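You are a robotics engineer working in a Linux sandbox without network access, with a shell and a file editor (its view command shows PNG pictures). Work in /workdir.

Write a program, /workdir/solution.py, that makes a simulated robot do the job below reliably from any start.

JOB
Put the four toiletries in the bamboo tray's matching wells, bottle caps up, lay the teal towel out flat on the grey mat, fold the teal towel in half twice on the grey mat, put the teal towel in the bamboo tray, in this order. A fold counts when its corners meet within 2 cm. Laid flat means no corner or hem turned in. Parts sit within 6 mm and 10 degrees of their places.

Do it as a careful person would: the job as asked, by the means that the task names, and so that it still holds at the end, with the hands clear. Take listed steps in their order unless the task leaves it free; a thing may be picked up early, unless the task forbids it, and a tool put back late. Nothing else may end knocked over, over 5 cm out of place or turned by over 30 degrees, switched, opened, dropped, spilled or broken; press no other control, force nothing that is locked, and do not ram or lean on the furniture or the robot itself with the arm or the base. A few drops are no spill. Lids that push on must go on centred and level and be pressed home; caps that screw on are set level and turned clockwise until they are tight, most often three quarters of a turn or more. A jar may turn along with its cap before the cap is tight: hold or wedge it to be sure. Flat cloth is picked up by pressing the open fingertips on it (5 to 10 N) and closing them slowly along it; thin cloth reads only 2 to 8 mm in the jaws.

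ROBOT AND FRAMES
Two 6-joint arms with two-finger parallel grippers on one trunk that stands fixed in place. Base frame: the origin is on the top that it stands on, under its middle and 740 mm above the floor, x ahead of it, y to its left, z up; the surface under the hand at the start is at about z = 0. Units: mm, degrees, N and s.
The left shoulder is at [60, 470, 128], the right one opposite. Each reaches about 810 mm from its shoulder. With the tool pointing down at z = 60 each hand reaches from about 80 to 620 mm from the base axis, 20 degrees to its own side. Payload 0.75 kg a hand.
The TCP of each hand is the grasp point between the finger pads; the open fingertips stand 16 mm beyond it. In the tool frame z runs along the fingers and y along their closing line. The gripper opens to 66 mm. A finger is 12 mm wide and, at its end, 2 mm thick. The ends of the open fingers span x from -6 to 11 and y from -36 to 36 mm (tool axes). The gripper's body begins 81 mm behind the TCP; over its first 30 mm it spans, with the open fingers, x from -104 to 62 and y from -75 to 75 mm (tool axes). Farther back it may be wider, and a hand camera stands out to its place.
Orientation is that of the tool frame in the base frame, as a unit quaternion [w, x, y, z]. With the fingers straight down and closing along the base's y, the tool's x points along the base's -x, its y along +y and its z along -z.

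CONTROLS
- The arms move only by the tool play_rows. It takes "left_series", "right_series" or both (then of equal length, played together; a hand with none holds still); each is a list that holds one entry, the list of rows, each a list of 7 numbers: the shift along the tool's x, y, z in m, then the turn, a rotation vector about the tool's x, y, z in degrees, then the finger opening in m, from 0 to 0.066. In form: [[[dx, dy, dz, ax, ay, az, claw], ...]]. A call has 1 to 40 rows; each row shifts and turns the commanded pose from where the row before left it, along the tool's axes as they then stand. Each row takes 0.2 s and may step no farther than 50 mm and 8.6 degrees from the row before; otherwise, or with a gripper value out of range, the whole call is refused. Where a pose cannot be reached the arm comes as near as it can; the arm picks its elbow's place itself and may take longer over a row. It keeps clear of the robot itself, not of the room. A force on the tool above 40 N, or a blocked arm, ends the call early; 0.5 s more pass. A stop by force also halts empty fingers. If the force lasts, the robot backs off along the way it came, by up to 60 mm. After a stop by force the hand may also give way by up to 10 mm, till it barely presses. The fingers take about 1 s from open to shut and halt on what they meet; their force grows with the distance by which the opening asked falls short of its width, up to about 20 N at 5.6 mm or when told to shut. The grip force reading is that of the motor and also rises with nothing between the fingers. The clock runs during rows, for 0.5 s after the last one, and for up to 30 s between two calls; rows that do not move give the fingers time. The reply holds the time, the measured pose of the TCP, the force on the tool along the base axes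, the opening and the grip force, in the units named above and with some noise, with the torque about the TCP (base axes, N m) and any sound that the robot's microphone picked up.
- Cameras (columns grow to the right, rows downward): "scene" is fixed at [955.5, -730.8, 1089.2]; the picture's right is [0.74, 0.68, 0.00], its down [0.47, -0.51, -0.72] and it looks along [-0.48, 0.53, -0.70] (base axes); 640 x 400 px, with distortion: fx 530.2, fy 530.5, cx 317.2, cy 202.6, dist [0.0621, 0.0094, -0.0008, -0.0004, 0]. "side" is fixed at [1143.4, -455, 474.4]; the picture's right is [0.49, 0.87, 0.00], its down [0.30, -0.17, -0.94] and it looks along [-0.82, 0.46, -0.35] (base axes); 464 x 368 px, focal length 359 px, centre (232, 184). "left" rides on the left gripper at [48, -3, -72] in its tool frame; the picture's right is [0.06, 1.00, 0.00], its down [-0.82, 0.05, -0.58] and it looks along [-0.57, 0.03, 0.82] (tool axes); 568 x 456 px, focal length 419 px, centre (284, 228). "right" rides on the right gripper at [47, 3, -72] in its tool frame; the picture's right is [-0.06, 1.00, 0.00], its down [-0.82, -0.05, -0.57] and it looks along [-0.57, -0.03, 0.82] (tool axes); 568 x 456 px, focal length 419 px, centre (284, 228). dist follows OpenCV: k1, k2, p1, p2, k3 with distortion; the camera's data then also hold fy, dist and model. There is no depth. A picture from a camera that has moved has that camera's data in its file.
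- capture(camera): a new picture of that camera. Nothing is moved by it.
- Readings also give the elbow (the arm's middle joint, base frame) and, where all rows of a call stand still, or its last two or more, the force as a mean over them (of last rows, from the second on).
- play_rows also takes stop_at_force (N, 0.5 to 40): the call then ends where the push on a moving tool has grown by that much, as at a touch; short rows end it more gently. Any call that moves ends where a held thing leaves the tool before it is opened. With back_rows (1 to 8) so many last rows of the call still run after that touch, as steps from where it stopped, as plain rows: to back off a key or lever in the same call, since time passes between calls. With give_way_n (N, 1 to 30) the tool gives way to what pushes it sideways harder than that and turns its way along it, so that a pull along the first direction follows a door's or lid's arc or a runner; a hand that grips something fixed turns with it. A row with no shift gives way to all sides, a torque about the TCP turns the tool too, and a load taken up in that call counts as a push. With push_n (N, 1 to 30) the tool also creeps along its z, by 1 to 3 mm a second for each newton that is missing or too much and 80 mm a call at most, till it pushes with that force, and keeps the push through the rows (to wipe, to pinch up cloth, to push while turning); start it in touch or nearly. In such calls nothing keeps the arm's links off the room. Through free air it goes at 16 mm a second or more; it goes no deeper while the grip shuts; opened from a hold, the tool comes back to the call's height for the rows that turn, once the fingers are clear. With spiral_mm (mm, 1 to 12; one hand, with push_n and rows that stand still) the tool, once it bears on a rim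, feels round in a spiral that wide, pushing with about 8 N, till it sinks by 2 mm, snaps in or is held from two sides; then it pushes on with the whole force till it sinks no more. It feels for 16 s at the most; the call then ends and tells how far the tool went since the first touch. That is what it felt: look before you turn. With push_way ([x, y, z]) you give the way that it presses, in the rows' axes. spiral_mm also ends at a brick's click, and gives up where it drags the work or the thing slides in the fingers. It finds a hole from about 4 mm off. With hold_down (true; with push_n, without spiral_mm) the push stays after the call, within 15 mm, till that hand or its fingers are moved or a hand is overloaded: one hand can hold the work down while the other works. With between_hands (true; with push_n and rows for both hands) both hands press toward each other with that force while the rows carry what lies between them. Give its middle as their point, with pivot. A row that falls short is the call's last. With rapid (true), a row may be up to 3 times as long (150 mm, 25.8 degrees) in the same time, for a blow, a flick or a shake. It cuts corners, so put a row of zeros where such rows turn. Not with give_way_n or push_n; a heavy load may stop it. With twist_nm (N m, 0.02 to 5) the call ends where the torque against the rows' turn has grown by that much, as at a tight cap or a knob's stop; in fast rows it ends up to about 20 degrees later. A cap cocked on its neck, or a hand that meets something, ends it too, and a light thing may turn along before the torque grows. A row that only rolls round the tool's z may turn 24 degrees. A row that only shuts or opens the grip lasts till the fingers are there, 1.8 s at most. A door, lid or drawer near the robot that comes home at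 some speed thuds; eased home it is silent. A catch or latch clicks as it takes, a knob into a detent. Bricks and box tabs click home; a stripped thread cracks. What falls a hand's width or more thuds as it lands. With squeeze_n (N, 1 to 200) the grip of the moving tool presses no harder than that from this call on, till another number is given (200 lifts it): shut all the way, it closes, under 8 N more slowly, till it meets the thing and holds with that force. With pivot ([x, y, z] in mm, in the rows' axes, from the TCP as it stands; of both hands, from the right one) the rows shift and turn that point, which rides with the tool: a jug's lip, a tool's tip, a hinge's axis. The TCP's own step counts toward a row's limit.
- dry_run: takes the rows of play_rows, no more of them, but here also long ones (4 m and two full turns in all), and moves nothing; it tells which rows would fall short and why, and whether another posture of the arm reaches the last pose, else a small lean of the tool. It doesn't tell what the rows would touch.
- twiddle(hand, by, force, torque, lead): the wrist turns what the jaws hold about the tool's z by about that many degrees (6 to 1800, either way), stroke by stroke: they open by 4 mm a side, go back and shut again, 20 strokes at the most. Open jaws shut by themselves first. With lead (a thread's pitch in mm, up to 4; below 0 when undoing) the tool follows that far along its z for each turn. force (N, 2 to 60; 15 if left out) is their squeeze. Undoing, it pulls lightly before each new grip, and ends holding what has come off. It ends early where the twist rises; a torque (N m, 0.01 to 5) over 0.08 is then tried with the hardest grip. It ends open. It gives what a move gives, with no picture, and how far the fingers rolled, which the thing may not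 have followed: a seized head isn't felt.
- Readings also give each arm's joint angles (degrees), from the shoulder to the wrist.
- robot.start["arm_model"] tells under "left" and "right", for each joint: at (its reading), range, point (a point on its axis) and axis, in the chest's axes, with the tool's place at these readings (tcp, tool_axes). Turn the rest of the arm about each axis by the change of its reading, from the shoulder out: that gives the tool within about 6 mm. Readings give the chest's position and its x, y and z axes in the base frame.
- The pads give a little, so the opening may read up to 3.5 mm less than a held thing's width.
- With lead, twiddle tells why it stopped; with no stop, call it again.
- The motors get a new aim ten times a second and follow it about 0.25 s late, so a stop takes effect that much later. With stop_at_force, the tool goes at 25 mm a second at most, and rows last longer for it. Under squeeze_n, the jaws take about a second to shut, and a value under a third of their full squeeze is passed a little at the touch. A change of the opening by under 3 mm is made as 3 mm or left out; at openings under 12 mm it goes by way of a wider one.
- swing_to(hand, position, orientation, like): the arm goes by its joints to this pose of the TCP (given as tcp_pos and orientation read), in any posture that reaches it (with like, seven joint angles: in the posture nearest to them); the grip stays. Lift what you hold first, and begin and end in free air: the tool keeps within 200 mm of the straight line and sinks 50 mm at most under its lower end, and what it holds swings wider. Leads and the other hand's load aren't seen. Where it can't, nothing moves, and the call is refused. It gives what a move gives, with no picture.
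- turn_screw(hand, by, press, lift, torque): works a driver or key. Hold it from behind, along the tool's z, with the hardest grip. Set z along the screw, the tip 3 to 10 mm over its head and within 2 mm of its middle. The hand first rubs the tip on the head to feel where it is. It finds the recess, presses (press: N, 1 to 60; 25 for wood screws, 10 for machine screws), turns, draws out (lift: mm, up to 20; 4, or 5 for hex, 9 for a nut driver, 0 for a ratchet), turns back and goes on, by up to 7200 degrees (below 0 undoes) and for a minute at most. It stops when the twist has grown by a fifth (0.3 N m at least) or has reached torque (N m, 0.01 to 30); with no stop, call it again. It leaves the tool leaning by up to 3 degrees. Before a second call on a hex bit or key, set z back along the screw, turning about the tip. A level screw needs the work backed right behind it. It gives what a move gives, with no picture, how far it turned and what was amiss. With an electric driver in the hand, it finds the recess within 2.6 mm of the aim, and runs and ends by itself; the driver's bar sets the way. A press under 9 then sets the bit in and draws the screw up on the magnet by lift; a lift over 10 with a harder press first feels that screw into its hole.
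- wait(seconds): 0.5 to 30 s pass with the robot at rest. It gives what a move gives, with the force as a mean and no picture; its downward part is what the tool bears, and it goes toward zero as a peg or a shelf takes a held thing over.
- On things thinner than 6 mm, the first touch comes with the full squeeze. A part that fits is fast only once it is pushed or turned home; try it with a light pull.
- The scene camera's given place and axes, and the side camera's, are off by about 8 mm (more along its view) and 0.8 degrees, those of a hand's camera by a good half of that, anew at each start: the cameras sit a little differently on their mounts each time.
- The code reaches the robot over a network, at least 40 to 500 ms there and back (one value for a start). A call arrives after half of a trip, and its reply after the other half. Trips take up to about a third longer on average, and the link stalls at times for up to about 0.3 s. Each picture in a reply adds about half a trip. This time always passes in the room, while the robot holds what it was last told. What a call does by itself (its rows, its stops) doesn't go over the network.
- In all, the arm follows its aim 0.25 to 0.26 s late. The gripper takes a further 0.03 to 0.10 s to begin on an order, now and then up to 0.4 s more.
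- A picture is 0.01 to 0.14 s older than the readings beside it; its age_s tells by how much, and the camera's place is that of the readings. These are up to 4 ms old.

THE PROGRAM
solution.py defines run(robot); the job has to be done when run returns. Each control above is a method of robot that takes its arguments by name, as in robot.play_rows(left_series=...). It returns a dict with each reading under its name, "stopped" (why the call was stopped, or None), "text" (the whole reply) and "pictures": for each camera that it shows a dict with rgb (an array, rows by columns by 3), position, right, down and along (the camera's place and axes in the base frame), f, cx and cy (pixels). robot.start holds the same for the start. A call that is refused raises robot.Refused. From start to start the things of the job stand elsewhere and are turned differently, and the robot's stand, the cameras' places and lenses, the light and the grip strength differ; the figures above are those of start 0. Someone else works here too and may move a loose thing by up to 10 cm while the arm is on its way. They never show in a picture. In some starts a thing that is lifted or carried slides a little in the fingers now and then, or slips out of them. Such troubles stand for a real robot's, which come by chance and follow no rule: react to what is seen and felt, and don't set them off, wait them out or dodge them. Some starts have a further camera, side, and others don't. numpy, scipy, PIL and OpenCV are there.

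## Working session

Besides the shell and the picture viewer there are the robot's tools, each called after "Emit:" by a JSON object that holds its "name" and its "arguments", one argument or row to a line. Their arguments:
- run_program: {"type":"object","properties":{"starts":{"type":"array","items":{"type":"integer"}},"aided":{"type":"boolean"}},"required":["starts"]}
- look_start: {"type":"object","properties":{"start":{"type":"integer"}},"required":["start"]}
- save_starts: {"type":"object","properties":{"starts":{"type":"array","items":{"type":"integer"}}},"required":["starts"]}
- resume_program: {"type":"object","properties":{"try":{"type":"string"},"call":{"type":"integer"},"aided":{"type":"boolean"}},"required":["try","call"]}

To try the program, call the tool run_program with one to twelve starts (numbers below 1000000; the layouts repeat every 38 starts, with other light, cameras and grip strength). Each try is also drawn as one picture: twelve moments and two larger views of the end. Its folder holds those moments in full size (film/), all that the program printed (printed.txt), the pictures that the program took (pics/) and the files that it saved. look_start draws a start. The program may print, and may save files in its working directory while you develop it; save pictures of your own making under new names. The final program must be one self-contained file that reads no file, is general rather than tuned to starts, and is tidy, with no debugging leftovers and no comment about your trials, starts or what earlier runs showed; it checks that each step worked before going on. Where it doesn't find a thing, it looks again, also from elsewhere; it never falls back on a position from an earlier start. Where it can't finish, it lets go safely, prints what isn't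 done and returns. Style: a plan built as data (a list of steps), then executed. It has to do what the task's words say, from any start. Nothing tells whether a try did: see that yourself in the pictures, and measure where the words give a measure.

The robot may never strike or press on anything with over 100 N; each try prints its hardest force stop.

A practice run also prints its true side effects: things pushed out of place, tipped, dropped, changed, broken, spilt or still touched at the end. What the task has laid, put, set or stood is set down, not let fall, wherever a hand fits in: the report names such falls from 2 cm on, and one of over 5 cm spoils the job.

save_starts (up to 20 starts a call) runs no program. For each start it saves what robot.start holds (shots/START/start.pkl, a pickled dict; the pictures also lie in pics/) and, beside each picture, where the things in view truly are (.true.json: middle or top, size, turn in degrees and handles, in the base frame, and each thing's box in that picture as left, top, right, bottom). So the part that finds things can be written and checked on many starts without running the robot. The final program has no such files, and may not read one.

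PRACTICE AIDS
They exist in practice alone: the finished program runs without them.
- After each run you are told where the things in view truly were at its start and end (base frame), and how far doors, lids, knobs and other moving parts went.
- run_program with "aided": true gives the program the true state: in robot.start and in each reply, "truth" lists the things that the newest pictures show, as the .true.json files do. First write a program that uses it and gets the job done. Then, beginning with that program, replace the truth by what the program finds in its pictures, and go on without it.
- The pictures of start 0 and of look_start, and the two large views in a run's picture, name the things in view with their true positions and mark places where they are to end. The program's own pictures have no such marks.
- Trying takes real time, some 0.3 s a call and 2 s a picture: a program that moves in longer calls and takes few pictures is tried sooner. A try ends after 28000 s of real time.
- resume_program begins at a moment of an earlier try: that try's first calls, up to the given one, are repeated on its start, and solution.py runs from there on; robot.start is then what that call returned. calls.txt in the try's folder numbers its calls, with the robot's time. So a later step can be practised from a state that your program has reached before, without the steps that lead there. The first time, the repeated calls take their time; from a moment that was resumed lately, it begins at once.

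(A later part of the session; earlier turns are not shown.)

View /workdir/view/b.png

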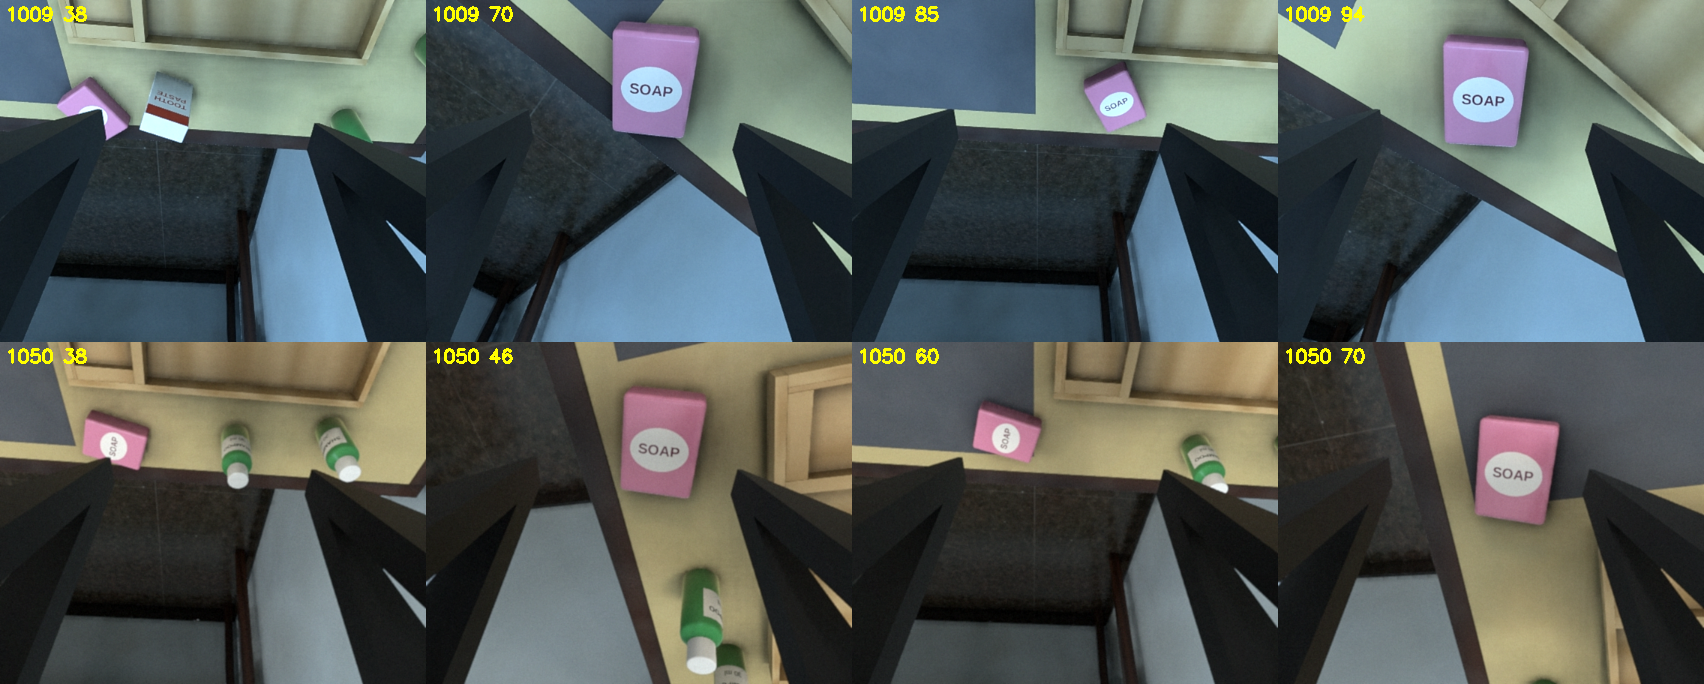

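Emit:
{"name": "run_program", "arguments": {
  "starts": [1060,1061,1062,1063,1064,1065,1066,1067,1068,1069,1070,1071]
}}

```text
start 1060: the program ran to its end; ended at 456 s after 262 calls; force stops 0; side effects: none; picture: runs/047_start1060/film.png
truly, at the start (base frame, mm): boxed soap middle [579.0, 219.0, 11.0], turned 159.0 degrees; toothpaste carton middle [553.0, 474.0, 38.0], turned -91.0 degrees; little shampoo bottle middle [588.0, 563.0, 39.0], turned 42.0 degrees; little shampoo bottle middle [632.0, 361.0, 39.0], turned 108.0 degrees; teal towel middle [395.0, -310.0, 20.0], its own corners [[423.0, -337.0, 3.0], [349.0, -417.0, 13.0], [347.0, -190.0, 3.0], [532.0, -260.0, 3.0]], 33% lying open; grey mat top [435.0, -30.0, 0.0], turned 90.0 degrees; bamboo tray top [388.0, 391.0, 6.0], turned 90.0 degrees; bamboo tray middle [388.0, 360.0, 12.0], turned 90.0 degrees
truly, at the end (base frame, mm): boxed soap middle [471.0, 258.0, 27.0], turned 90.0 degrees; toothpaste carton middle [397.0, 260.0, 44.0], turned -90.0 degrees; little shampoo bottle middle [344.0, 259.0, 45.0], turned -48.0 degrees; little shampoo bottle middle [285.0, 259.0, 45.0], turned 81.0 degrees; teal towel middle [388.0, 393.0, 21.0], its own corners [[292.0, 323.0, 9.0], [289.0, 322.0, 14.0], [291.0, 318.0, 20.0], [297.0, 317.0, 32.0]], 25% lying open; grey mat top [435.0, -30.0, 0.0], turned 90.0 degrees; bamboo tray top [388.0, 391.0, 6.0], turned 90.0 degrees; bamboo tray middle [388.0, 360.0, 12.0], turned 90.0 degrees
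done: find the mat and the tray
done: put the toiletries in their wells
done: lay the towel out flat on the mat
done: fold the towel in half
done: fold the towel in half again
done: put the towel in the tray
done: leave the toiletries in their wells
the job is done

start 1061: the program ran to its end; ended at 1289 s after 687 calls; force stops 0; side effects: none; picture: runs/047_start1061/film.png
truly, at the start (base frame, mm): boxed soap middle [580.0, 166.0, 11.0], turned 118.0 degrees; toothpaste carton middle [593.0, 336.0, 38.0], turned 122.0 degrees; little shampoo bottle middle [603.0, 466.0, 39.0], turned -49.0 degrees; little shampoo bottle middle [594.0, 245.0, 39.0], turned -4.0 degrees; teal towel middle [364.0, -398.0, 21.0], its own corners [[394.0, -422.0, 3.0], [329.0, -506.0, 10.0], [311.0, -279.0, 3.0], [497.0, -347.0, 3.0]], 32% lying open; grey mat top [435.0, -80.0, 0.0], turned 90.0 degrees; bamboo tray top [388.0, 341.0, 6.0], turned 90.0 degrees; bamboo tray middle [388.0, 310.0, 12.0], turned 90.0 degrees
truly, at the end (base frame, mm): boxed soap middle [472.0, 208.0, 27.0], turned 90.0 degrees; toothpaste carton middle [397.0, 208.0, 44.0], turned 90.0 degrees; little shampoo bottle middle [344.0, 208.0, 45.0], turned -139.0 degrees; little shampoo bottle middle [287.0, 209.0, 45.0], turned -19.0 degrees; teal towel middle [391.0, 343.0, 21.0], its own corners [[297.0, 271.0, 26.0], [291.0, 274.0, 18.0], [293.0, 278.0, 13.0], [296.0, 281.0, 9.0]], 25% lying open; grey mat top [435.0, -80.0, 0.0], turned 90.0 degrees; bamboo tray top [388.0, 341.0, 6.0], turned 90.0 degrees; bamboo tray middle [388.0, 310.0, 12.0], turned 90.0 degrees
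done: find the mat and the tray
put the toiletries in their wells: the soap is not seen in its well
done: put the toiletries in their wells
lay the towel out flat on the mat: the right hand has no hold on the towel
done: lay the towel out flat on the mat
to do again: lay the towel out flat on the mat
done: lay the towel out flat on the mat
done: fold the towel in half
done: fold the towel in half again
done: put the towel in the tray
done: leave the toiletries in their wells
the job is done

start 1062: the program ran to its end; ended at 664 s after 328 calls; force stops 0; side effects: none; picture: runs/047_start1062/film.png
truly, at the start (base frame, mm): boxed soap middle [575.0, 338.0, 11.0], turned -165.0 degrees; toothpaste carton middle [569.0, 477.0, 38.0], turned -50.0 degrees; little shampoo bottle middle [472.0, 612.0, 39.0], turned 63.0 degrees; little shampoo bottle middle [589.0, 576.0, 39.0], turned 53.0 degrees; teal towel middle [409.0, -322.0, 20.0], its own corners [[419.0, -361.0, 3.0], [322.0, -397.0, 6.0], [413.0, -166.0, 5.0], [550.0, -352.0, 3.0]], 34% lying open; grey mat top [435.0, 20.0, 0.0], turned 90.0 degrees; bamboo tray top [388.0, 441.0, 6.0], turned 90.0 degrees; bamboo tray middle [388.0, 410.0, 12.0], turned 90.0 degrees
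truly, at the end (base frame, mm): boxed soap middle [471.0, 307.0, 27.0], turned 90.0 degrees; toothpaste carton middle [396.0, 309.0, 44.0], turned -90.0 degrees; little shampoo bottle middle [343.0, 309.0, 45.0], turned -13.0 degrees; little shampoo bottle middle [287.0, 308.0, 45.0], turned 38.0 degrees; teal towel middle [390.0, 444.0, 21.0], its own corners [[297.0, 369.0, 25.0], [290.0, 372.0, 17.0], [292.0, 379.0, 14.0], [294.0, 377.0, 9.0]], 25% lying open; grey mat top [435.0, 20.0, 0.0], turned 90.0 degrees; bamboo tray top [388.0, 441.0, 6.0], turned 90.0 degrees; bamboo tray middle [388.0, 410.0, 12.0], turned 90.0 degrees
done: find the mat and the tray
put the toiletries in their wells: the fingers did not close on the soap
done: put the toiletries in their wells
lay the towel out flat on the mat: stopped in row 10 (left hand): the held thing left the tool; the commanded pose is now the measured one
done: lay the towel out flat on the mat
done: fold the towel in half
done: fold the towel in half again
done: put the towel in the tray
done: leave the toiletries in their wells
the job is done

start 1063: the program ran to its end; ended at 728 s after 437 calls; force stops 1, the hardest at 42 N; side effects: none; picture: runs/047_start1063/film.png
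truly, at the start (base frame, mm): boxed soap middle [582.0, 243.0, 11.0], turned 155.0 degrees; toothpaste carton middle [584.0, 319.0, 38.0], turned 86.0 degrees; little shampoo bottle middle [595.0, 397.0, 39.0], turned 160.0 degrees; little shampoo bottle middle [604.0, 491.0, 39.0], turned 48.0 degrees; teal towel middle [414.0, -447.0, 21.0], its own corners [[432.0, -490.0, 3.0], [335.0, -526.0, 5.0], [414.0, -295.0, 5.0], [553.0, -458.0, 3.0]], 33% lying open; grey mat top [435.0, -80.0, 0.0], turned 90.0 degrees; bamboo tray top [388.0, 341.0, 6.0], turned 90.0 degrees; bamboo tray middle [388.0, 310.0, 12.0], turned 90.0 degrees
truly, at the end (base frame, mm): boxed soap middle [458.0, 185.0, 27.0], turned 89.0 degrees; toothpaste carton middle [383.0, 186.0, 44.0], turned 88.0 degrees; little shampoo bottle middle [329.0, 185.0, 45.0], turned 80.0 degrees; little shampoo bottle middle [273.0, 186.0, 45.0], turned 61.0 degrees; teal towel middle [374.0, 321.0, 21.0], its own corners [[288.0, 249.0, 9.0], [279.0, 247.0, 17.0], [276.0, 252.0, 28.0], [285.0, 253.0, 43.0]], 25% lying open; grey mat top [435.0, -80.0, 0.0], turned 90.0 degrees; bamboo tray top [376.0, 317.0, 6.0], turned 89.0 degrees; bamboo tray middle [375.0, 286.0, 12.0], turned 89.0 degrees
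done: find the mat and the tray
put the toiletries in their wells: stopped in row 5 (left hand): the force on the tool passed its limit at 42 N (the readings are from after the stop); the commanded pose is now the measured one
put the toiletries in their wells: the shampoo does not go into its well
put the toiletries in their wells: the fingers did not close on the toothpaste
done: put the toiletries in their wells
done: lay the towel out flat on the mat
done: fold the towel in half
done: fold the towel in half again
done: put the towel in the tray
done: leave the toiletries in their wells
the job is done

start 1064: the program ran to its end; ended at 604 s after 353 calls; force stops 0; side effects: none; picture: runs/047_start1064/film.png
truly, at the start (base frame, mm): boxed soap middle [543.0, 242.0, 11.0], turned 55.0 degrees; toothpaste carton middle [548.0, 405.0, 38.0], turned -41.0 degrees; little shampoo bottle middle [562.0, 322.0, 39.0], turned 7.0 degrees; little shampoo bottle middle [534.0, 494.0, 39.0], turned 70.0 degrees; teal towel middle [405.0, -295.0, 21.0], its own corners [[426.0, -331.0, 3.0], [330.0, -385.0, 16.0], [382.0, -164.0, 3.0], [542.0, -282.0, 3.0]], 33% lying open; grey mat top [385.0, -30.0, 0.0], turned 90.0 degrees; bamboo tray top [338.0, 391.0, 6.0], turned 90.0 degrees; bamboo tray middle [338.0, 360.0, 12.0], turned 90.0 degrees
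truly, at the end (base frame, mm): boxed soap middle [422.0, 259.0, 27.0], turned 90.0 degrees; toothpaste carton middle [347.0, 259.0, 44.0], turned -90.0 degrees; little shampoo bottle middle [236.0, 258.0, 45.0], turned -23.0 degrees; little shampoo bottle middle [293.0, 259.0, 45.0], turned 27.0 degrees; teal towel middle [342.0, 396.0, 22.0], its own corners [[247.0, 325.0, 9.0], [241.0, 328.0, 13.0], [243.0, 330.0, 19.0], [247.0, 325.0, 31.0]], 25% lying open; grey mat top [385.0, -30.0, 0.0], turned 90.0 degrees; bamboo tray top [338.0, 391.0, 6.0], turned 90.0 degrees; bamboo tray middle [338.0, 360.0, 12.0], turned 90.0 degrees
done: find the mat and the tray
done: put the toiletries in their wells
lay the towel out flat on the mat: stopped in row 4 (right hand): the held thing left the tool; the commanded pose is now the measured one
done: lay the towel out flat on the mat
done: fold the towel in half
done: fold the towel in half again
done: put the towel in the tray
done: leave the toiletries in their wells
the job is done

start 1065: the program ran to its end; ended at 489 s after 280 calls; force stops 0; side effects: none; picture: runs/047_start1065/film.png
truly, at the start (base frame, mm): boxed soap middle [526.0, 456.0, 11.0], turned 27.0 degrees; toothpaste carton middle [566.0, 204.0, 38.0], turned -102.0 degrees; little shampoo bottle middle [520.0, 274.0, 39.0], turned 68.0 degrees; little shampoo bottle middle [421.0, 573.0, 39.0], turned 33.0 degrees; teal towel middle [398.0, -383.0, 21.0], its own corners [[405.0, -428.0, 3.0], [307.0, -450.0, 10.0], [436.0, -258.0, 3.0], [533.0, -410.0, 3.0]], 32% lying open; grey mat top [385.0, -30.0, 0.0], turned 90.0 degrees; bamboo tray top [338.0, 391.0, 6.0], turned 90.0 degrees; bamboo tray middle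 [338.0, 360.0, 12.0], turned 90.0 degrees
truly, at the end (base frame, mm): boxed soap middle [421.0, 260.0, 27.0], turned -89.0 degrees; toothpaste carton middle [346.0, 259.0, 44.0], turned -90.0 degrees; little shampoo bottle middle [236.0, 259.0, 45.0], turned 53.0 degrees; little shampoo bottle middle [295.0, 259.0, 45.0], turned -57.0 degrees; teal towel middle [339.0, 392.0, 21.0], its own corners [[242.0, 324.0, 9.0], [240.0, 322.0, 14.0], [238.0, 325.0, 20.0], [244.0, 322.0, 31.0]], 25% lying open; grey mat top [385.0, -30.0, 0.0], turned 90.0 degrees; bamboo tray top [338.0, 391.0, 6.0], turned 90.0 degrees; bamboo tray middle [338.0, 360.0, 12.0], turned 90.0 degrees
done: find the mat and the tray
done: put the toiletries in their wells
done: lay the towel out flat on the mat
done: fold the towel in half
done: fold the towel in half again
done: put the towel in the tray
done: leave the toiletries in their wells
the job is done

start 1066: the program ran to its end; ended at 820 s after 423 calls; force stops 0; side effects: none; picture: runs/047_start1066/film.png
truly, at the start (base frame, mm): boxed soap middle [529.0, 256.0, 11.0], turned 83.0 degrees; toothpaste carton middle [549.0, 385.0, 38.0], turned 10.0 degrees; little shampoo bottle middle [357.0, 556.0, 39.0], turned 119.0 degrees; little shampoo bottle middle [540.0, 462.0, 39.0], turned 42.0 degrees; teal towel middle [422.0, -357.0, 21.0], its own corners [[448.0, -384.0, 3.0], [376.0, -462.0, 10.0], [349.0, -208.0, 3.0], [566.0, -333.0, 3.0]], 35% lying open; grey mat top [385.0, -30.0, 0.0], turned 90.0 degrees; bamboo tray top [338.0, 391.0, 6.0], turned 90.0 degrees; bamboo tray middle [338.0, 360.0, 12.0], turned 90.0 degrees
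truly, at the end (base frame, mm): boxed soap middle [422.0, 259.0, 27.0], turned 90.0 degrees; toothpaste carton middle [346.0, 258.0, 44.0], turned -90.0 degrees; little shampoo bottle middle [236.0, 259.0, 45.0], turned 29.0 degrees; little shampoo bottle middle [294.0, 259.0, 45.0], turned -4.0 degrees; teal towel middle [338.0, 388.0, 20.0], its own corners [[247.0, 317.0, 29.0], [238.0, 322.0, 20.0], [239.0, 318.0, 15.0], [239.0, 319.0, 9.0]], 25% lying open; grey mat top [385.0, -30.0, 0.0], turned 90.0 degrees; bamboo tray top [338.0, 391.0, 6.0], turned 90.0 degrees; bamboo tray middle [338.0, 360.0, 12.0], turned 90.0 degrees
done: find the mat and the tray
done: put the toiletries in their wells
lay the towel out flat on the mat: the fingers hold more than one layer
done: lay the towel out flat on the mat
done: fold the towel in half
done: fold the towel in half again
done: put the towel in the tray
done: leave the toiletries in their wells
the job is done

start 1067: the program ran to its end; ended at 735 s after 350 calls; force stops 0; side effects: none; picture: runs/047_start1067/film.png
truly, at the start (base frame, mm): boxed soap middle [536.0, 225.0, 11.0], turned 174.0 degrees; toothpaste carton middle [516.0, 326.0, 38.0], turned -106.0 degrees; little shampoo bottle middle [484.0, 562.0, 39.0], turned -95.0 degrees; little shampoo bottle middle [523.0, 493.0, 39.0], turned -88.0 degrees; teal towel middle [416.0, -374.0, 20.0], its own corners [[431.0, -411.0, 2.0], [329.0, -455.0, 19.0], [398.0, -223.0, 3.0], [560.0, -387.0, 3.0]], 34% lying open; grey mat top [385.0, -30.0, 0.0], turned 90.0 degrees; bamboo tray top [338.0, 391.0, 6.0], turned 90.0 degrees; bamboo tray middle [338.0, 360.0, 12.0], turned 90.0 degrees
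truly, at the end (base frame, mm): boxed soap middle [421.0, 259.0, 27.0], turned 90.0 degrees; toothpaste carton middle [345.0, 258.0, 44.0], turned -91.0 degrees; little shampoo bottle middle [293.0, 258.0, 45.0], turned 174.0 degrees; little shampoo bottle middle [237.0, 259.0, 45.0], turned -133.0 degrees; teal towel middle [337.0, 391.0, 21.0], its own corners [[234.0, 324.0, 9.0], [234.0, 326.0, 14.0], [237.0, 326.0, 20.0], [247.0, 321.0, 32.0]], 24% lying open; grey mat top [385.0, -30.0, 0.0], turned 90.0 degrees; bamboo tray top [338.0, 391.0, 6.0], turned 90.0 degrees; bamboo tray middle [338.0, 360.0, 12.0], turned 90.0 degrees
done: find the mat and the tray
done: put the toiletries in their wells
lay the towel out flat on the mat: the fingers hold more than one layer
done: lay the towel out flat on the mat
done: fold the towel in half
done: fold the towel in half again
done: put the towel in the tray
done: leave the toiletries in their wells
the job is done

start 1068: the program ran to its end; ended at 874 s after 464 calls; force stops 0; side effects: none; picture: runs/047_start1068/film.png
truly, at the start (base frame, mm): boxed soap middle [573.0, 216.0, 11.0], turned -23.0 degrees; toothpaste carton middle [592.0, 471.0, 38.0], turned 156.0 degrees; little shampoo bottle middle [613.0, 358.0, 39.0], turned -162.0 degrees; little shampoo bottle middle [560.0, 286.0, 39.0], turned 9.0 degrees; teal towel middle [461.0, -357.0, 21.0], its own corners [[486.0, -393.0, 3.0], [401.0, -457.0, 14.0], [407.0, -224.0, 3.0], [603.0, -326.0, 3.0]], 32% lying open; grey mat top [435.0, -80.0, 0.0], turned 90.0 degrees; bamboo tray top [388.0, 341.0, 6.0], turned 90.0 degrees; bamboo tray middle [388.0, 310.0, 12.0], turned 90.0 degrees
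truly, at the end (base frame, mm): boxed soap middle [472.0, 208.0, 27.0], turned -90.0 degrees; toothpaste carton middle [397.0, 207.0, 44.0], turned 90.0 degrees; little shampoo bottle middle [343.0, 209.0, 45.0], turned 168.0 degrees; little shampoo bottle middle [287.0, 207.0, 45.0], turned -36.0 degrees; teal towel middle [397.0, 342.0, 21.0], its own corners [[293.0, 277.0, 29.0], [292.0, 280.0, 16.0], [293.0, 283.0, 11.0], [300.0, 279.0, 9.0]], 25% lying open; grey mat top [435.0, -80.0, 0.0], turned 90.0 degrees; bamboo tray top [388.0, 341.0, 6.0], turned 90.0 degrees; bamboo tray middle [388.0, 310.0, 12.0], turned 90.0 degrees
done: find the mat and the tray
done: put the toiletries in their wells
done: lay the towel out flat on the mat
done: fold the towel in half
done: fold the towel in half again
done: put the towel in the tray
done: leave the toiletries in their wells
the job is done

start 1069: the program ran to its end; ended at 481 s after 299 calls; force stops 0; side effects: none; picture: runs/047_start1069/film.png
truly, at the start (base frame, mm): boxed soap middle [615.0, 204.0, 11.0], turned 178.0 degrees; toothpaste carton middle [609.0, 432.0, 38.0], turned -91.0 degrees; little shampoo bottle middle [412.0, 536.0, 39.0], turned -54.0 degrees; little shampoo bottle middle [587.0, 331.0, 39.0], turned -168.0 degrees; teal towel middle [485.0, -437.0, 21.0], its own corners [[510.0, -472.0, 3.0], [436.0, -540.0, 9.0], [452.0, -307.0, 3.0], [611.0, -411.0, 3.0]], 31% lying open; grey mat top [435.0, -80.0, 0.0], turned 90.0 degrees; bamboo tray top [388.0, 341.0, 6.0], turned 90.0 degrees; bamboo tray middle [388.0, 310.0, 12.0], turned 90.0 degrees
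truly, at the end (base frame, mm): boxed soap middle [472.0, 208.0, 27.0], turned 90.0 degrees; toothpaste carton middle [397.0, 209.0, 44.0], turned -90.0 degrees; little shampoo bottle middle [343.0, 209.0, 45.0], turned -130.0 degrees; little shampoo bottle middle [286.0, 209.0, 45.0], turned 162.0 degrees; teal towel middle [392.0, 341.0, 22.0], its own corners [[295.0, 270.0, 24.0], [298.0, 269.0, 32.0], [296.0, 277.0, 9.0], [295.0, 273.0, 16.0]], 25% lying open; grey mat top [435.0, -80.0, 0.0], turned 90.0 degrees; bamboo tray top [388.0, 341.0, 6.0], turned 90.0 degrees; bamboo tray middle [388.0, 310.0, 12.0], turned 90.0 degrees
done: find the mat and the tray
done: put the toiletries in their wells
lay the towel out flat on the mat: the fingers hold more than one layer
done: lay the towel out flat on the mat
done: fold the towel in half
done: fold the towel in half again
done: put the towel in the tray
done: leave the toiletries in their wells
the job is done

start 1070: the program ran to its end; ended at 668 s after 334 calls; force stops 0; side effects: none; picture: runs/047_start1070/film.png
truly, at the start (base frame, mm): boxed soap middle [567.0, 199.0, 11.0], turned 173.0 degrees; toothpaste carton middle [596.0, 340.0, 38.0], turned -178.0 degrees; little shampoo bottle middle [415.0, 507.0, 39.0], turned 162.0 degrees; little shampoo bottle middle [596.0, 483.0, 39.0], turned -140.0 degrees; teal towel middle [431.0, -429.0, 20.0], its own corners [[432.0, -471.0, 3.0], [323.0, -478.0, 17.0], [480.0, -307.0, 3.0], [565.0, -487.0, 3.0]], 33% lying open; grey mat top [435.0, -80.0, 0.0], turned 90.0 degrees; bamboo tray top [388.0, 341.0, 6.0], turned 90.0 degrees; bamboo tray middle [388.0, 310.0, 12.0], turned 90.0 degrees
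truly, at the end (base frame, mm): boxed soap middle [471.0, 208.0, 27.0], turned 90.0 degrees; toothpaste carton middle [397.0, 209.0, 44.0], turned 90.0 degrees; little shampoo bottle middle [286.0, 208.0, 45.0], turned 72.0 degrees; little shampoo bottle middle [344.0, 210.0, 45.0], turned 160.0 degrees; teal towel middle [386.0, 348.0, 21.0], its own corners [[293.0, 276.0, 9.0], [288.0, 285.0, 13.0], [291.0, 271.0, 15.0], [292.0, 273.0, 30.0]], 25% lying open; grey mat top [435.0, -80.0, 0.0], turned 90.0 degrees; bamboo tray top [388.0, 341.0, 6.0], turned 90.0 degrees; bamboo tray middle [388.0, 310.0, 12.0], turned 90.0 degrees
done: find the mat and the tray
done: put the toiletries in their wells
lay the towel out flat on the mat: the fingers hold more than one layer
done: lay the towel out flat on the mat
done: fold the towel in half
done: fold the towel in half again
done: put the towel in the tray
done: leave the toiletries in their wells
the job is done

start 1071: the program ran to its end; ended at 513 s after 296 calls; force stops 0; side effects: none; picture: runs/047_start1071/film.png
truly, at the start (base frame, mm): boxed soap middle [515.0, 319.0, 11.0], turned -174.0 degrees; toothpaste carton middle [574.0, 289.0, 38.0], turned -91.0 degrees; little shampoo bottle middle [528.0, 390.0, 39.0], turned 71.0 degrees; little shampoo bottle middle [531.0, 471.0, 39.0], turned -24.0 degrees; teal towel middle [401.0, -282.0, 19.0], its own corners [[432.0, -308.0, 2.0], [349.0, -385.0, 14.0], [343.0, -155.0, 3.0], [539.0, -232.0, 3.0]], 34% lying open; grey mat top [385.0, 20.0, 0.0], turned 90.0 degrees; bamboo tray top [338.0, 441.0, 6.0], turned 90.0 degrees; bamboo tray middle [338.0, 410.0, 12.0], turned 90.0 degrees
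truly, at the end (base frame, mm): boxed soap middle [421.0, 309.0, 27.0], turned 90.0 degrees; toothpaste carton middle [347.0, 310.0, 44.0], turned -90.0 degrees; little shampoo bottle middle [236.0, 308.0, 45.0], turned 41.0 degrees; little shampoo bottle middle [294.0, 309.0, 45.0], turned -69.0 degrees; teal towel middle [340.0, 443.0, 21.0], its own corners [[245.0, 373.0, 9.0], [243.0, 375.0, 14.0], [245.0, 367.0, 19.0], [249.0, 364.0, 27.0]], 25% lying open; grey mat top [385.0, 20.0, 0.0], turned 90.0 degrees; bamboo tray top [338.0, 441.0, 6.0], turned 90.0 degrees; bamboo tray middle [338.0, 410.0, 12.0], turned 90.0 degrees
done: find the mat and the tray
done: put the toiletries in their wells
lay the towel out flat on the mat: the right hand has no hold on the towel
done: lay the towel out flat on the mat
done: fold the towel in half
done: fold the towel in half again
done: put the towel in the tray
done: leave the toiletries in their wells
the job is done
```

```bash
cd /workdir; timeout 300 python3 dev/stages.py runs/047_start*; cp view/b.png view/a.png; r=047_start1063; awk '{printf "%s %s %s | ", $1,$2,substr($4,1,4)} NR%12==0{print ""}' runs/$r/calls.txt | sed -n 3,22p;  ls runs/$r/pics | grep png | sed -n 24,200p | sed 's/.png//' | tr '\n' ' '
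```

```text
25 27.0 capt | 26 31.5 play | 27 35.4 play | 28 35.5 capt | 29 37.6 play | 30 37.8 capt | 31 39.7 play | 32 39.8 capt | 33 42.1 play | 34 42.3 capt | 35 45.0 play | 36 45.1 capt | 
37 50.8 play | 38 50.9 capt | 39 52.6 play | 40 54.7 play | 41 56.3 play | 42 58.0 play | 43 61.3 play | 44 61.4 capt | 45 63.0 play | 46 63.1 capt | 47 64.7 play | 48 65.9 play | 
49 67.1 play | 50 68.7 play | 51 68.9 capt | 52 70.4 play | 53 71.7 play | 54 73.6 play | 55 74.9 play | 56 75.1 capt | 57 77.9 play | 58 78.0 capt | 59 80.5 play | 60 82.2 play | 
61 83.6 play | 62 85.5 play | 63 89.0 play | 64 89.1 capt | 65 90.9 play | 66 91.0 capt | 67 92.5 play | 68 93.8 play | 69 95.0 play | 70 96.7 play | 71 96.8 capt | 72 98.1 play | 
73 99.5 play | 74 101.6 play | 75 102.6 play | 76 102.8 capt | 77 105.9 play | 78 106.1 capt | 79 107.6 play | 80 109.8 play | 81 111.3 play | 82 113.2 play | 83 117.5 play | 84 117.6 capt | 
85 119.2 play | 86 119.3 capt | 87 120.9 play | 88 122.1 play | 89 123.4 play | 90 125.0 play | 91 125.2 capt | 92 126.7 play | 93 128.1 play | 94 130.0 play | 95 131.2 play | 96 131.3 capt | 
97 134.9 play | 98 135.1 capt | 99 136.6 play | 100 139.0 play | 101 140.3 play | 102 142.2 play | 103 146.7 play | 104 146.8 capt | 105 148.6 play | 106 148.7 capt | 107 150.6 play | 108 152.2 play | 
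109 153.4 play | 110 154.6 play | 111 156.2 play | 112 157.9 play | 113 159.6 play | 114 159.7 capt | 115 161.8 play | 116 161.9 capt | 117 163.9 play | 118 164.0 capt | 119 166.3 play | 120 166.4 capt | 
121 169.1 play | 122 169.2 capt | 123 173.6 play | 124 173.7 capt | 125 176.2 play | 126 176.3 capt | 127 184.5 play | 128 184.6 capt | 129 186.9 play | 130 187.0 capt | 131 189.2 play | 132 189.3 capt | 
133 193.2 play | 134 193.3 capt | 135 214.6 play | 136 214.7 capt | 137 216.2 play | 138 218.5 play | 139 219.9 play | 140 221.9 play | 141 224.2 play | 142 224.4 capt | 143 225.8 play | 144 225.9 capt | 
145 227.2 play | 146 228.5 play | 147 229.7 play | 148 231.3 play | 149 231.5 capt | 150 233.2 play | 151 233.3 capt | 152 234.9 play | 153 235.0 capt | 154 236.4 play | 155 237.6 play | 156 238.8 play | 
157 240.5 play | 158 240.6 capt | 159 242.4 play | 160 242.5 capt | 161 244.1 play | 162 244.2 capt | 163 245.9 play | 164 247.2 play | 165 248.4 play | 166 250.1 play | 167 250.2 capt | 168 251.9 play | 
169 252.1 capt | 170 253.4 play | 171 253.5 capt | 172 255.1 play | 173 256.3 play | 174 257.6 play | 175 259.3 play | 176 259.4 capt | 177 261.1 play | 178 263.8 play | 179 263.9 capt | 180 265.5 play | 
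181 266.7 play | 182 268.2 play | 183 270.0 play | 184 271.0 play | 185 273.1 play | 186 273.2 capt | 187 275.3 play | 188 275.4 capt | 189 277.3 play | 190 277.5 capt | 191 279.8 play | 192 279.9 capt | 
193 282.6 play | 194 282.8 capt | 195 286.1 play | 196 286.2 capt | 197 288.8 play | 198 288.9 capt | 199 297.0 play | 200 297.1 capt | 201 299.5 play | 202 299.6 capt | 203 301.8 play | 204 301.9 capt | 
205 305.8 play | 206 305.9 capt | 207 317.9 play | 208 318.0 capt | 209 319.6 play | 210 321.8 play | 211 323.2 play | 212 325.2 play | 213 327.0 play | 214 327.2 capt | 215 328.9 play | 216 329.1 capt | 
217 330.9 play | 218 332.1 play | 219 333.4 play | 220 335.3 play | 221 335.4 capt | 222 337.1 play | 223 338.6 play | 224 340.4 play | 225 341.8 play | 226 341.9 capt | 227 344.2 play | 228 344.4 capt | 
229 345.9 play | 230 348.1 play | 231 349.6 play | 232 351.5 play | 233 353.9 play | 234 354.1 capt | 235 355.8 play | 236 355.9 capt | 237 357.6 play | 238 358.8 play | 239 360.1 play | 240 361.9 play | 
241 362.1 capt | 242 363.6 play | 243 365.1 play | 244 366.9 play | 245 368.1 play | 246 368.3 capt | 247 370.2 play | 248 370.3 capt | 249 372.3 play | 250 374.3 play | 251 375.8 play | 252 377.6 play | 
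253 379.1 play | 254 380.9 play | 255 382.3 play | 256 384.2 play | 257 384.3 capt | 258 386.5 play | 259 386.6 capt | 260 388.5 play | 261 388.7 capt | 262 391.0 play | 263 391.1 capt | 264 393.9 play | 
035_left 037_left 039_left 042_left 045_left 052_left 055_left 061_left 067_left 069_left 077_left 079_left 085_left 091_left 093_left 101_left 103_left 109_left 114_left 117_left 124_left 126_left 136_left 138_left 140_left 142_left 145_left 147_left 149_left 152_left 154_left 156_left 158_left 161_left 167_left 169_left 175_left 177_left 179_left 185_left 187_left 189_left 194_left 197_left 199_left 204_left 207_left 215_left 217_left 219_left 222_left 224_left 226_left 228_left 231_left 233_left 235_left 237_left 240_left 246_left 248_left 254_left 259_left 261_left 268_left 270_left 275_left 280_left 282_left 292_left 294_left 296_left 298_left 300_left 301_scene 303_scene 304_left 305_right 319_scene 321_scene 322_left 323_right 340_scene 342_scene 343_left 344_right 367_scene 369_scene 370_left 371_right 387_scene 389_scene 390_left 391_right 404_left 405_right 410_scene 412_scene 413_left 414_right 422_scene 424_scene 425_left 431_scene 433_scene 434_left 435_right 437_left 439_left 440_scene 442_scene 443_left 444_right 462_scene 464_scene 465_left 466_right 468_left 470_left 472_left 474_left 476_left 478_left 
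```

View /workdir/view/a.png

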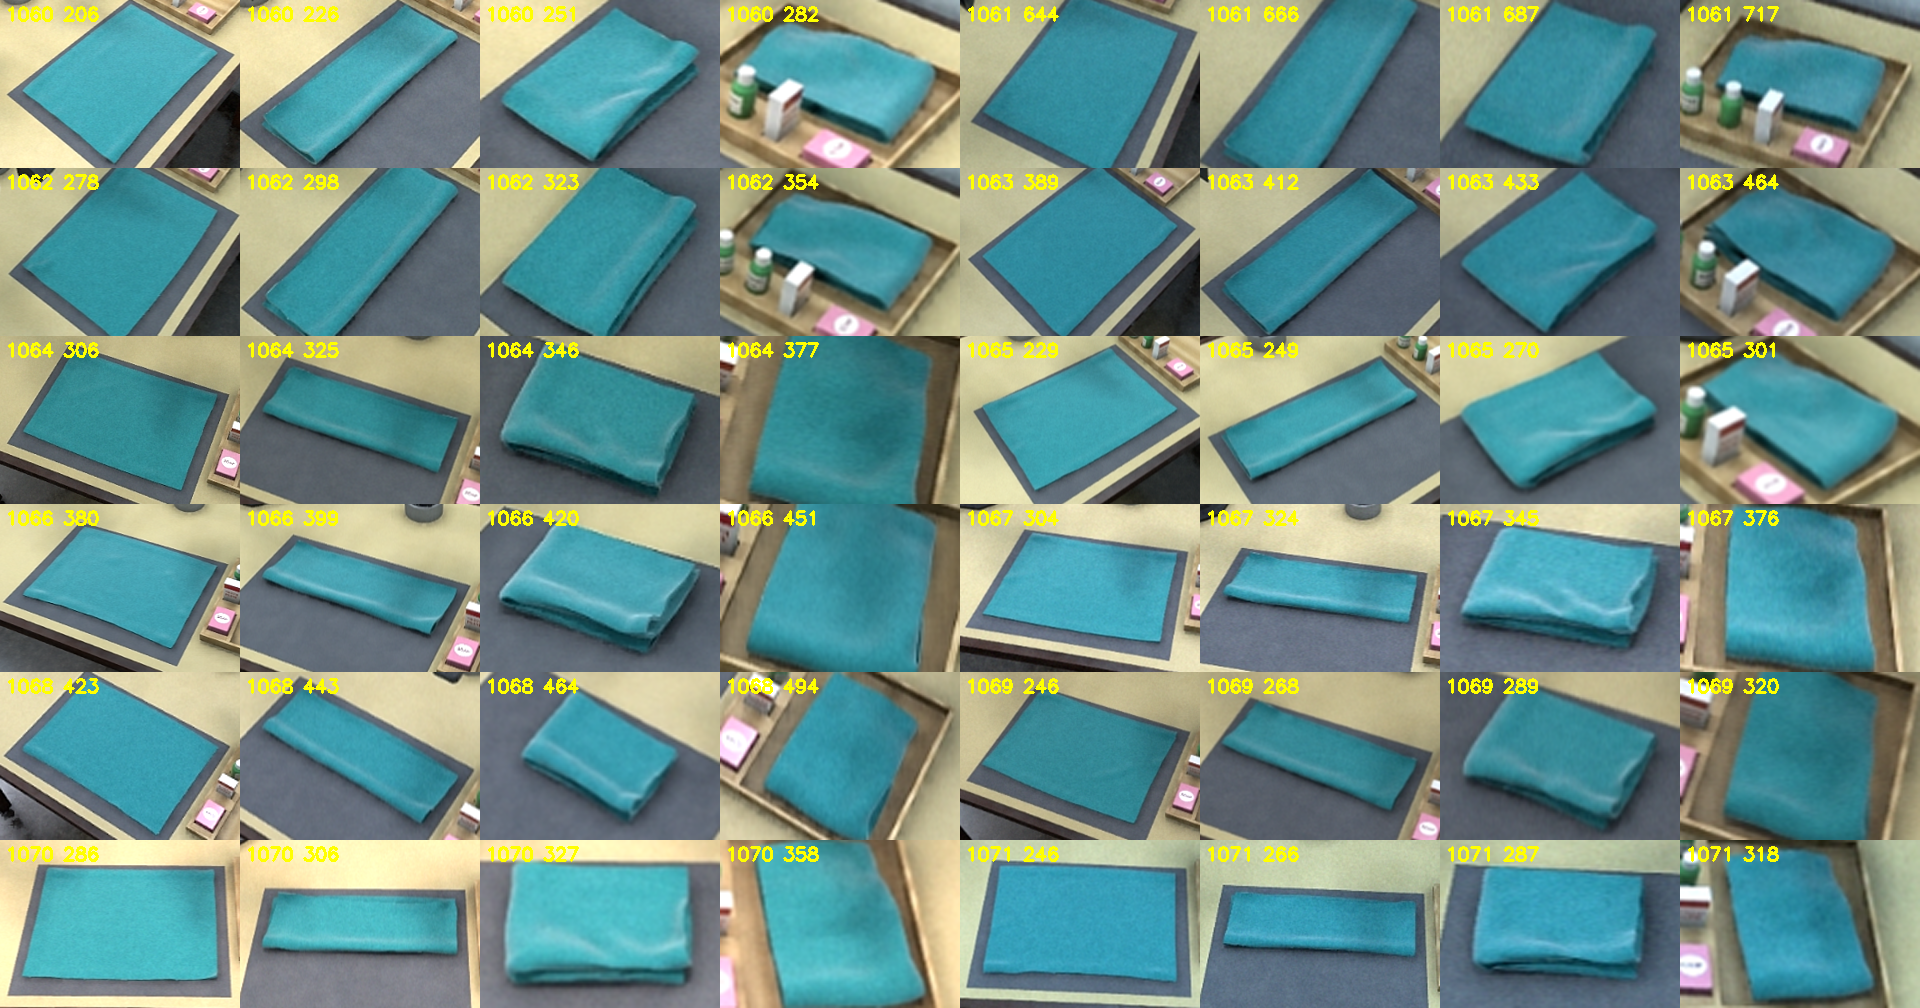

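View /workdir/runs/047_start1063/film.png

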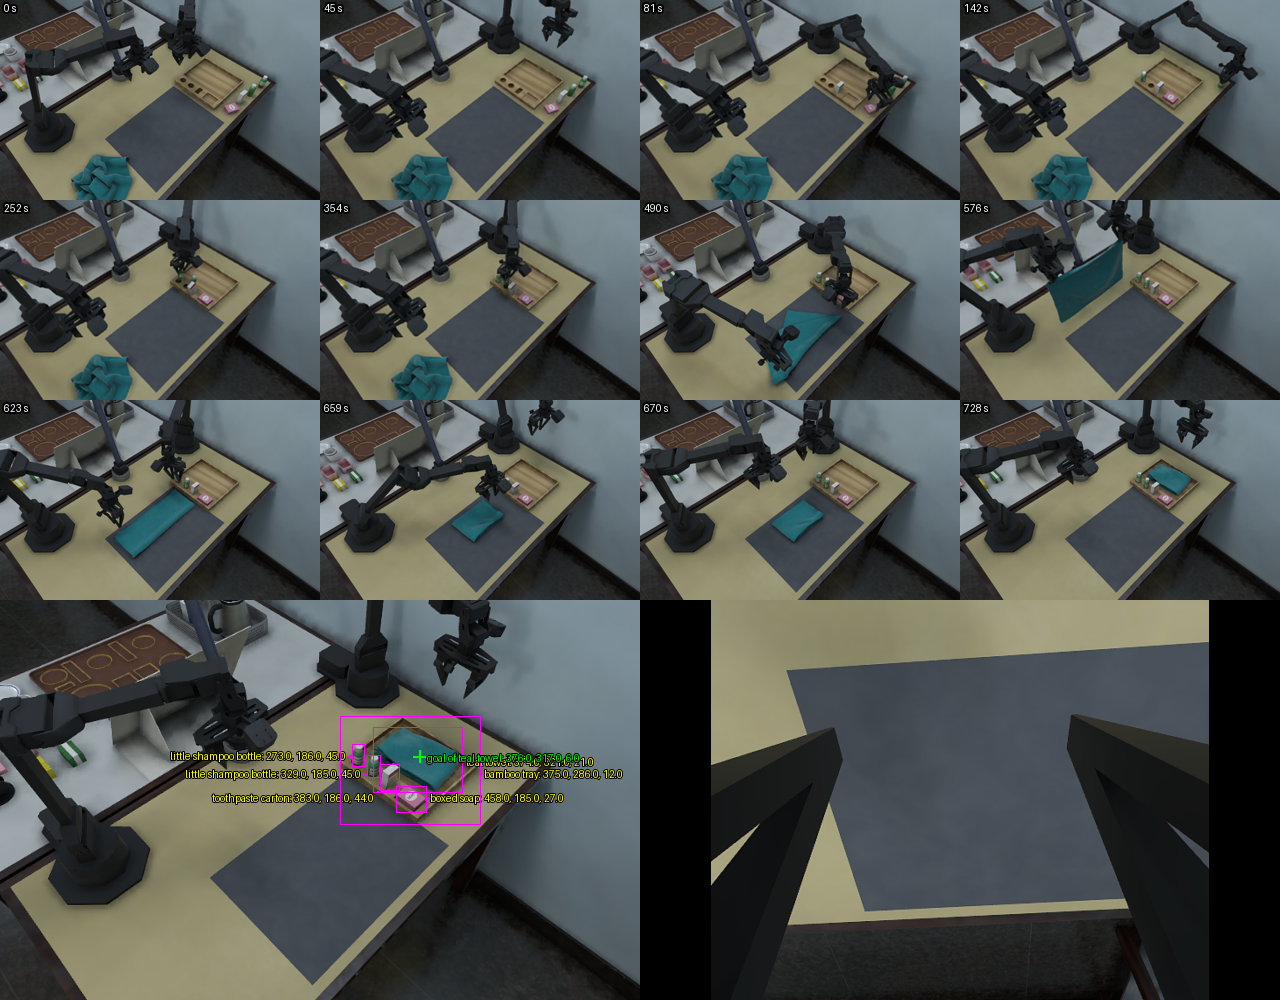

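```bash
cd /workdir && cmp solution.py sol_v3.py && echo same && ls src dev && wc -l solution.py && cat runs/047_start1063/printed.txt && sed -n 85,135p runs/047_start1063/calls.txt
```

```text
same
dev:
__pycache__
allpics.py
an1.py
an_edge.py
an_edge2.py
an_fric.py
an_k.py
brief.py
build.py
cal004.py
calls.py
casts.py
casts2.py
chk_degrade.py
chk_edge.py
chk_fallen.py
chk_find.py
chk_flat.py
chk_mid.py
chk_mid2.py
chk_moves.py
chk_over.py
chk_shift.py
chk_snag.py
chk_things.py
chk_top.py
chk_top2.py
chk_towel.py
chk_views.py
cl.py
cornerpics.py
exp_a1.py
exp_c1.py
exp_c2.py
exp_c3.py
exp_c4.py
exp_c5.py
exp_c6.py
exp_f1.py
exp_f2.py
exp_fric.py
exp_full.py
exp_k1.py
exp_k2.py
exp_k3.py
exp_p1.py
exp_p2.py
exp_p3.py
exp_r1.py
exp_t1.py
exp_t2.py
exp_w1.py
exp_w2.py
fake.py
final_corners.py
fing.py
fing2.py
fing3.py
fitm.py
folds.py
harness.py
heldpics.py
kin.py
last.sh
lastpic.py
lint.py
looks.py
mk_corners.py
mk_mid.py
montage.py
mot.py
off.py
packpics.py
packs.py
pick_views.py
pics.py
pinches.py
pinchstat.py
pnp.pkl
pnp.py
quality.py
sag.py
shots.py
sidepics.py
sol.py
stages.py
stopinfo.py
vis.py
ws.py
zoomheld.py

src:
10_head.py
20_arm.py
30_view.py
40_survey.py
50_things.py
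55_see_things.py
60_toiletries.py
70_see_towel.py
80_cloth.py
85_towel.py
90_plan.py
2088 solution.py
done: find the mat and the tray
put the toiletries in their wells: stopped in row 5 (left hand): the force on the tool passed its limit at 42 N (the readings are from after the stop); the commanded pose is now the measured one
put the toiletries in their wells: the shampoo does not go into its well
put the toiletries in their wells: the fingers did not close on the toothpaste
done: put the toiletries in their wells
done: lay the towel out flat on the mat
done: fold the towel in half
done: fold the towel in half again
done: put the towel in the tray
done: leave the toiletries in their wells
the job is done
85 119.2 s play_rows
86 119.3 s capture
87 120.9 s play_rows
88 122.1 s play_rows
89 123.4 s play_rows
90 125.0 s play_rows
91 125.2 s capture
92 126.7 s play_rows
93 128.1 s play_rows
94 130.0 s play_rows
95 131.2 s play_rows
96 131.3 s capture
97 134.9 s play_rows
98 135.1 s capture
99 136.6 s play_rows
100 139.0 s play_rows
101 140.3 s play_rows
102 142.2 s play_rows
103 146.7 s play_rows
104 146.8 s capture
105 148.6 s play_rows
106 148.7 s capture
107 150.6 s play_rows
108 152.2 s play_rows
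109 153.4 s play_rows
110 154.6 s play_rows
111 156.2 s play_rows
112 157.9 s play_rows
113 159.6 s play_rows
114 159.7 s capture
115 161.8 s play_rows
116 161.9 s capture
117 163.9 s play_rows
118 164.0 s capture
119 166.3 s play_rows
120 166.4 s capture
121 169.1 s play_rows
122 169.2 s capture
123 173.6 s play_rows
124 173.7 s capture
125 176.2 s play_rows
126 176.3 s capture
127 184.5 s play_rows
128 184.6 s capture
129 186.9 s play_rows
130 187.0 s capture
131 189.2 s play_rows
132 189.3 s capture
133 193.2 s play_rows
134 193.3 s capture
135 214.6 s play_rows
```

```bash
cd /workdir && ls runs/047_start1063 && ls runs/047_start1063/pics | head -150 | tr '\n' ' ' && echo && ls runs/046_start1058 && cat runs/046_start1058/printed.txt && grep -n -i "force\|stop" runs/046_start1058/calls.txt | head -40
```

```text
calls.txt
film
film.png
pics
printed.txt
solution.py
000_left.json 000_left.png 000_right.json 000_right.png 000_scene.json 000_scene.png 000_side.json 000_side.png 001_scene.json 001_scene.png 002_left.json 002_left.png 003_right.json 003_right.png 004_scene.json 004_scene.png 006_left.json 006_left.png 007_right.json 007_right.png 010_left.json 010_left.png 011_right.json 011_right.png 013_left.json 013_left.png 014_right.json 014_right.png 017_left.json 017_left.png 018_right.json 018_right.png 020_left.json 020_left.png 021_right.json 021_right.png 024_left.json 024_left.png 025_right.json 025_right.png 027_left.json 027_left.png 028_right.json 028_right.png 032_left.json 032_left.png 035_left.json 035_left.png 037_left.json 037_left.png 039_left.json 039_left.png 042_left.json 042_left.png 045_left.json 045_left.png 052_left.json 052_left.png 055_left.json 055_left.png 061_left.json 061_left.png 067_left.json 067_left.png 069_left.json 069_left.png 077_left.json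 077_left.png 079_left.json 079_left.png 085_left.json 085_left.png 091_left.json 091_left.png 093_left.json 093_left.png 101_left.json 101_left.png 103_left.json 103_left.png 109_left.json 109_left.png 114_left.json 114_left.png 117_left.json 117_left.png 124_left.json 124_left.png 126_left.json 126_left.png 136_left.json 136_left.png 138_left.json 138_left.png 140_left.json 140_left.png 142_left.json 142_left.png 145_left.json 145_left.png 147_left.json 147_left.png 149_left.json 149_left.png 152_left.json 152_left.png 154_left.json 154_left.png 156_left.json 156_left.png 158_left.json 158_left.png 161_left.json 161_left.png 167_left.json 167_left.png 169_left.json 169_left.png 175_left.json 175_left.png 177_left.json 177_left.png 179_left.json 179_left.png 185_left.json 185_left.png 187_left.json 187_left.png 189_left.json 189_left.png 194_left.json 194_left.png 197_left.json 197_left.png 199_left.json 199_left.png 204_left.json 204_left.png 207_left.json 207_left.png 215_left.json 215_left.png 217_left.json 217_left.png 219_left.json 219_left.png 222_left.json 222_left.png 224_left.json 224_left.png 
calls.txt
film
film.png
pics
printed.txt
solution.py
done: find the mat and the tray
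done: put the toiletries in their wells
lay the towel out flat on the mat: the fingers hold more than one layer
done: lay the towel out flat on the mat
done: fold the towel in half
done: fold the towel in half again
done: put the towel in the tray
done: leave the toiletries in their wells
the job is done
```

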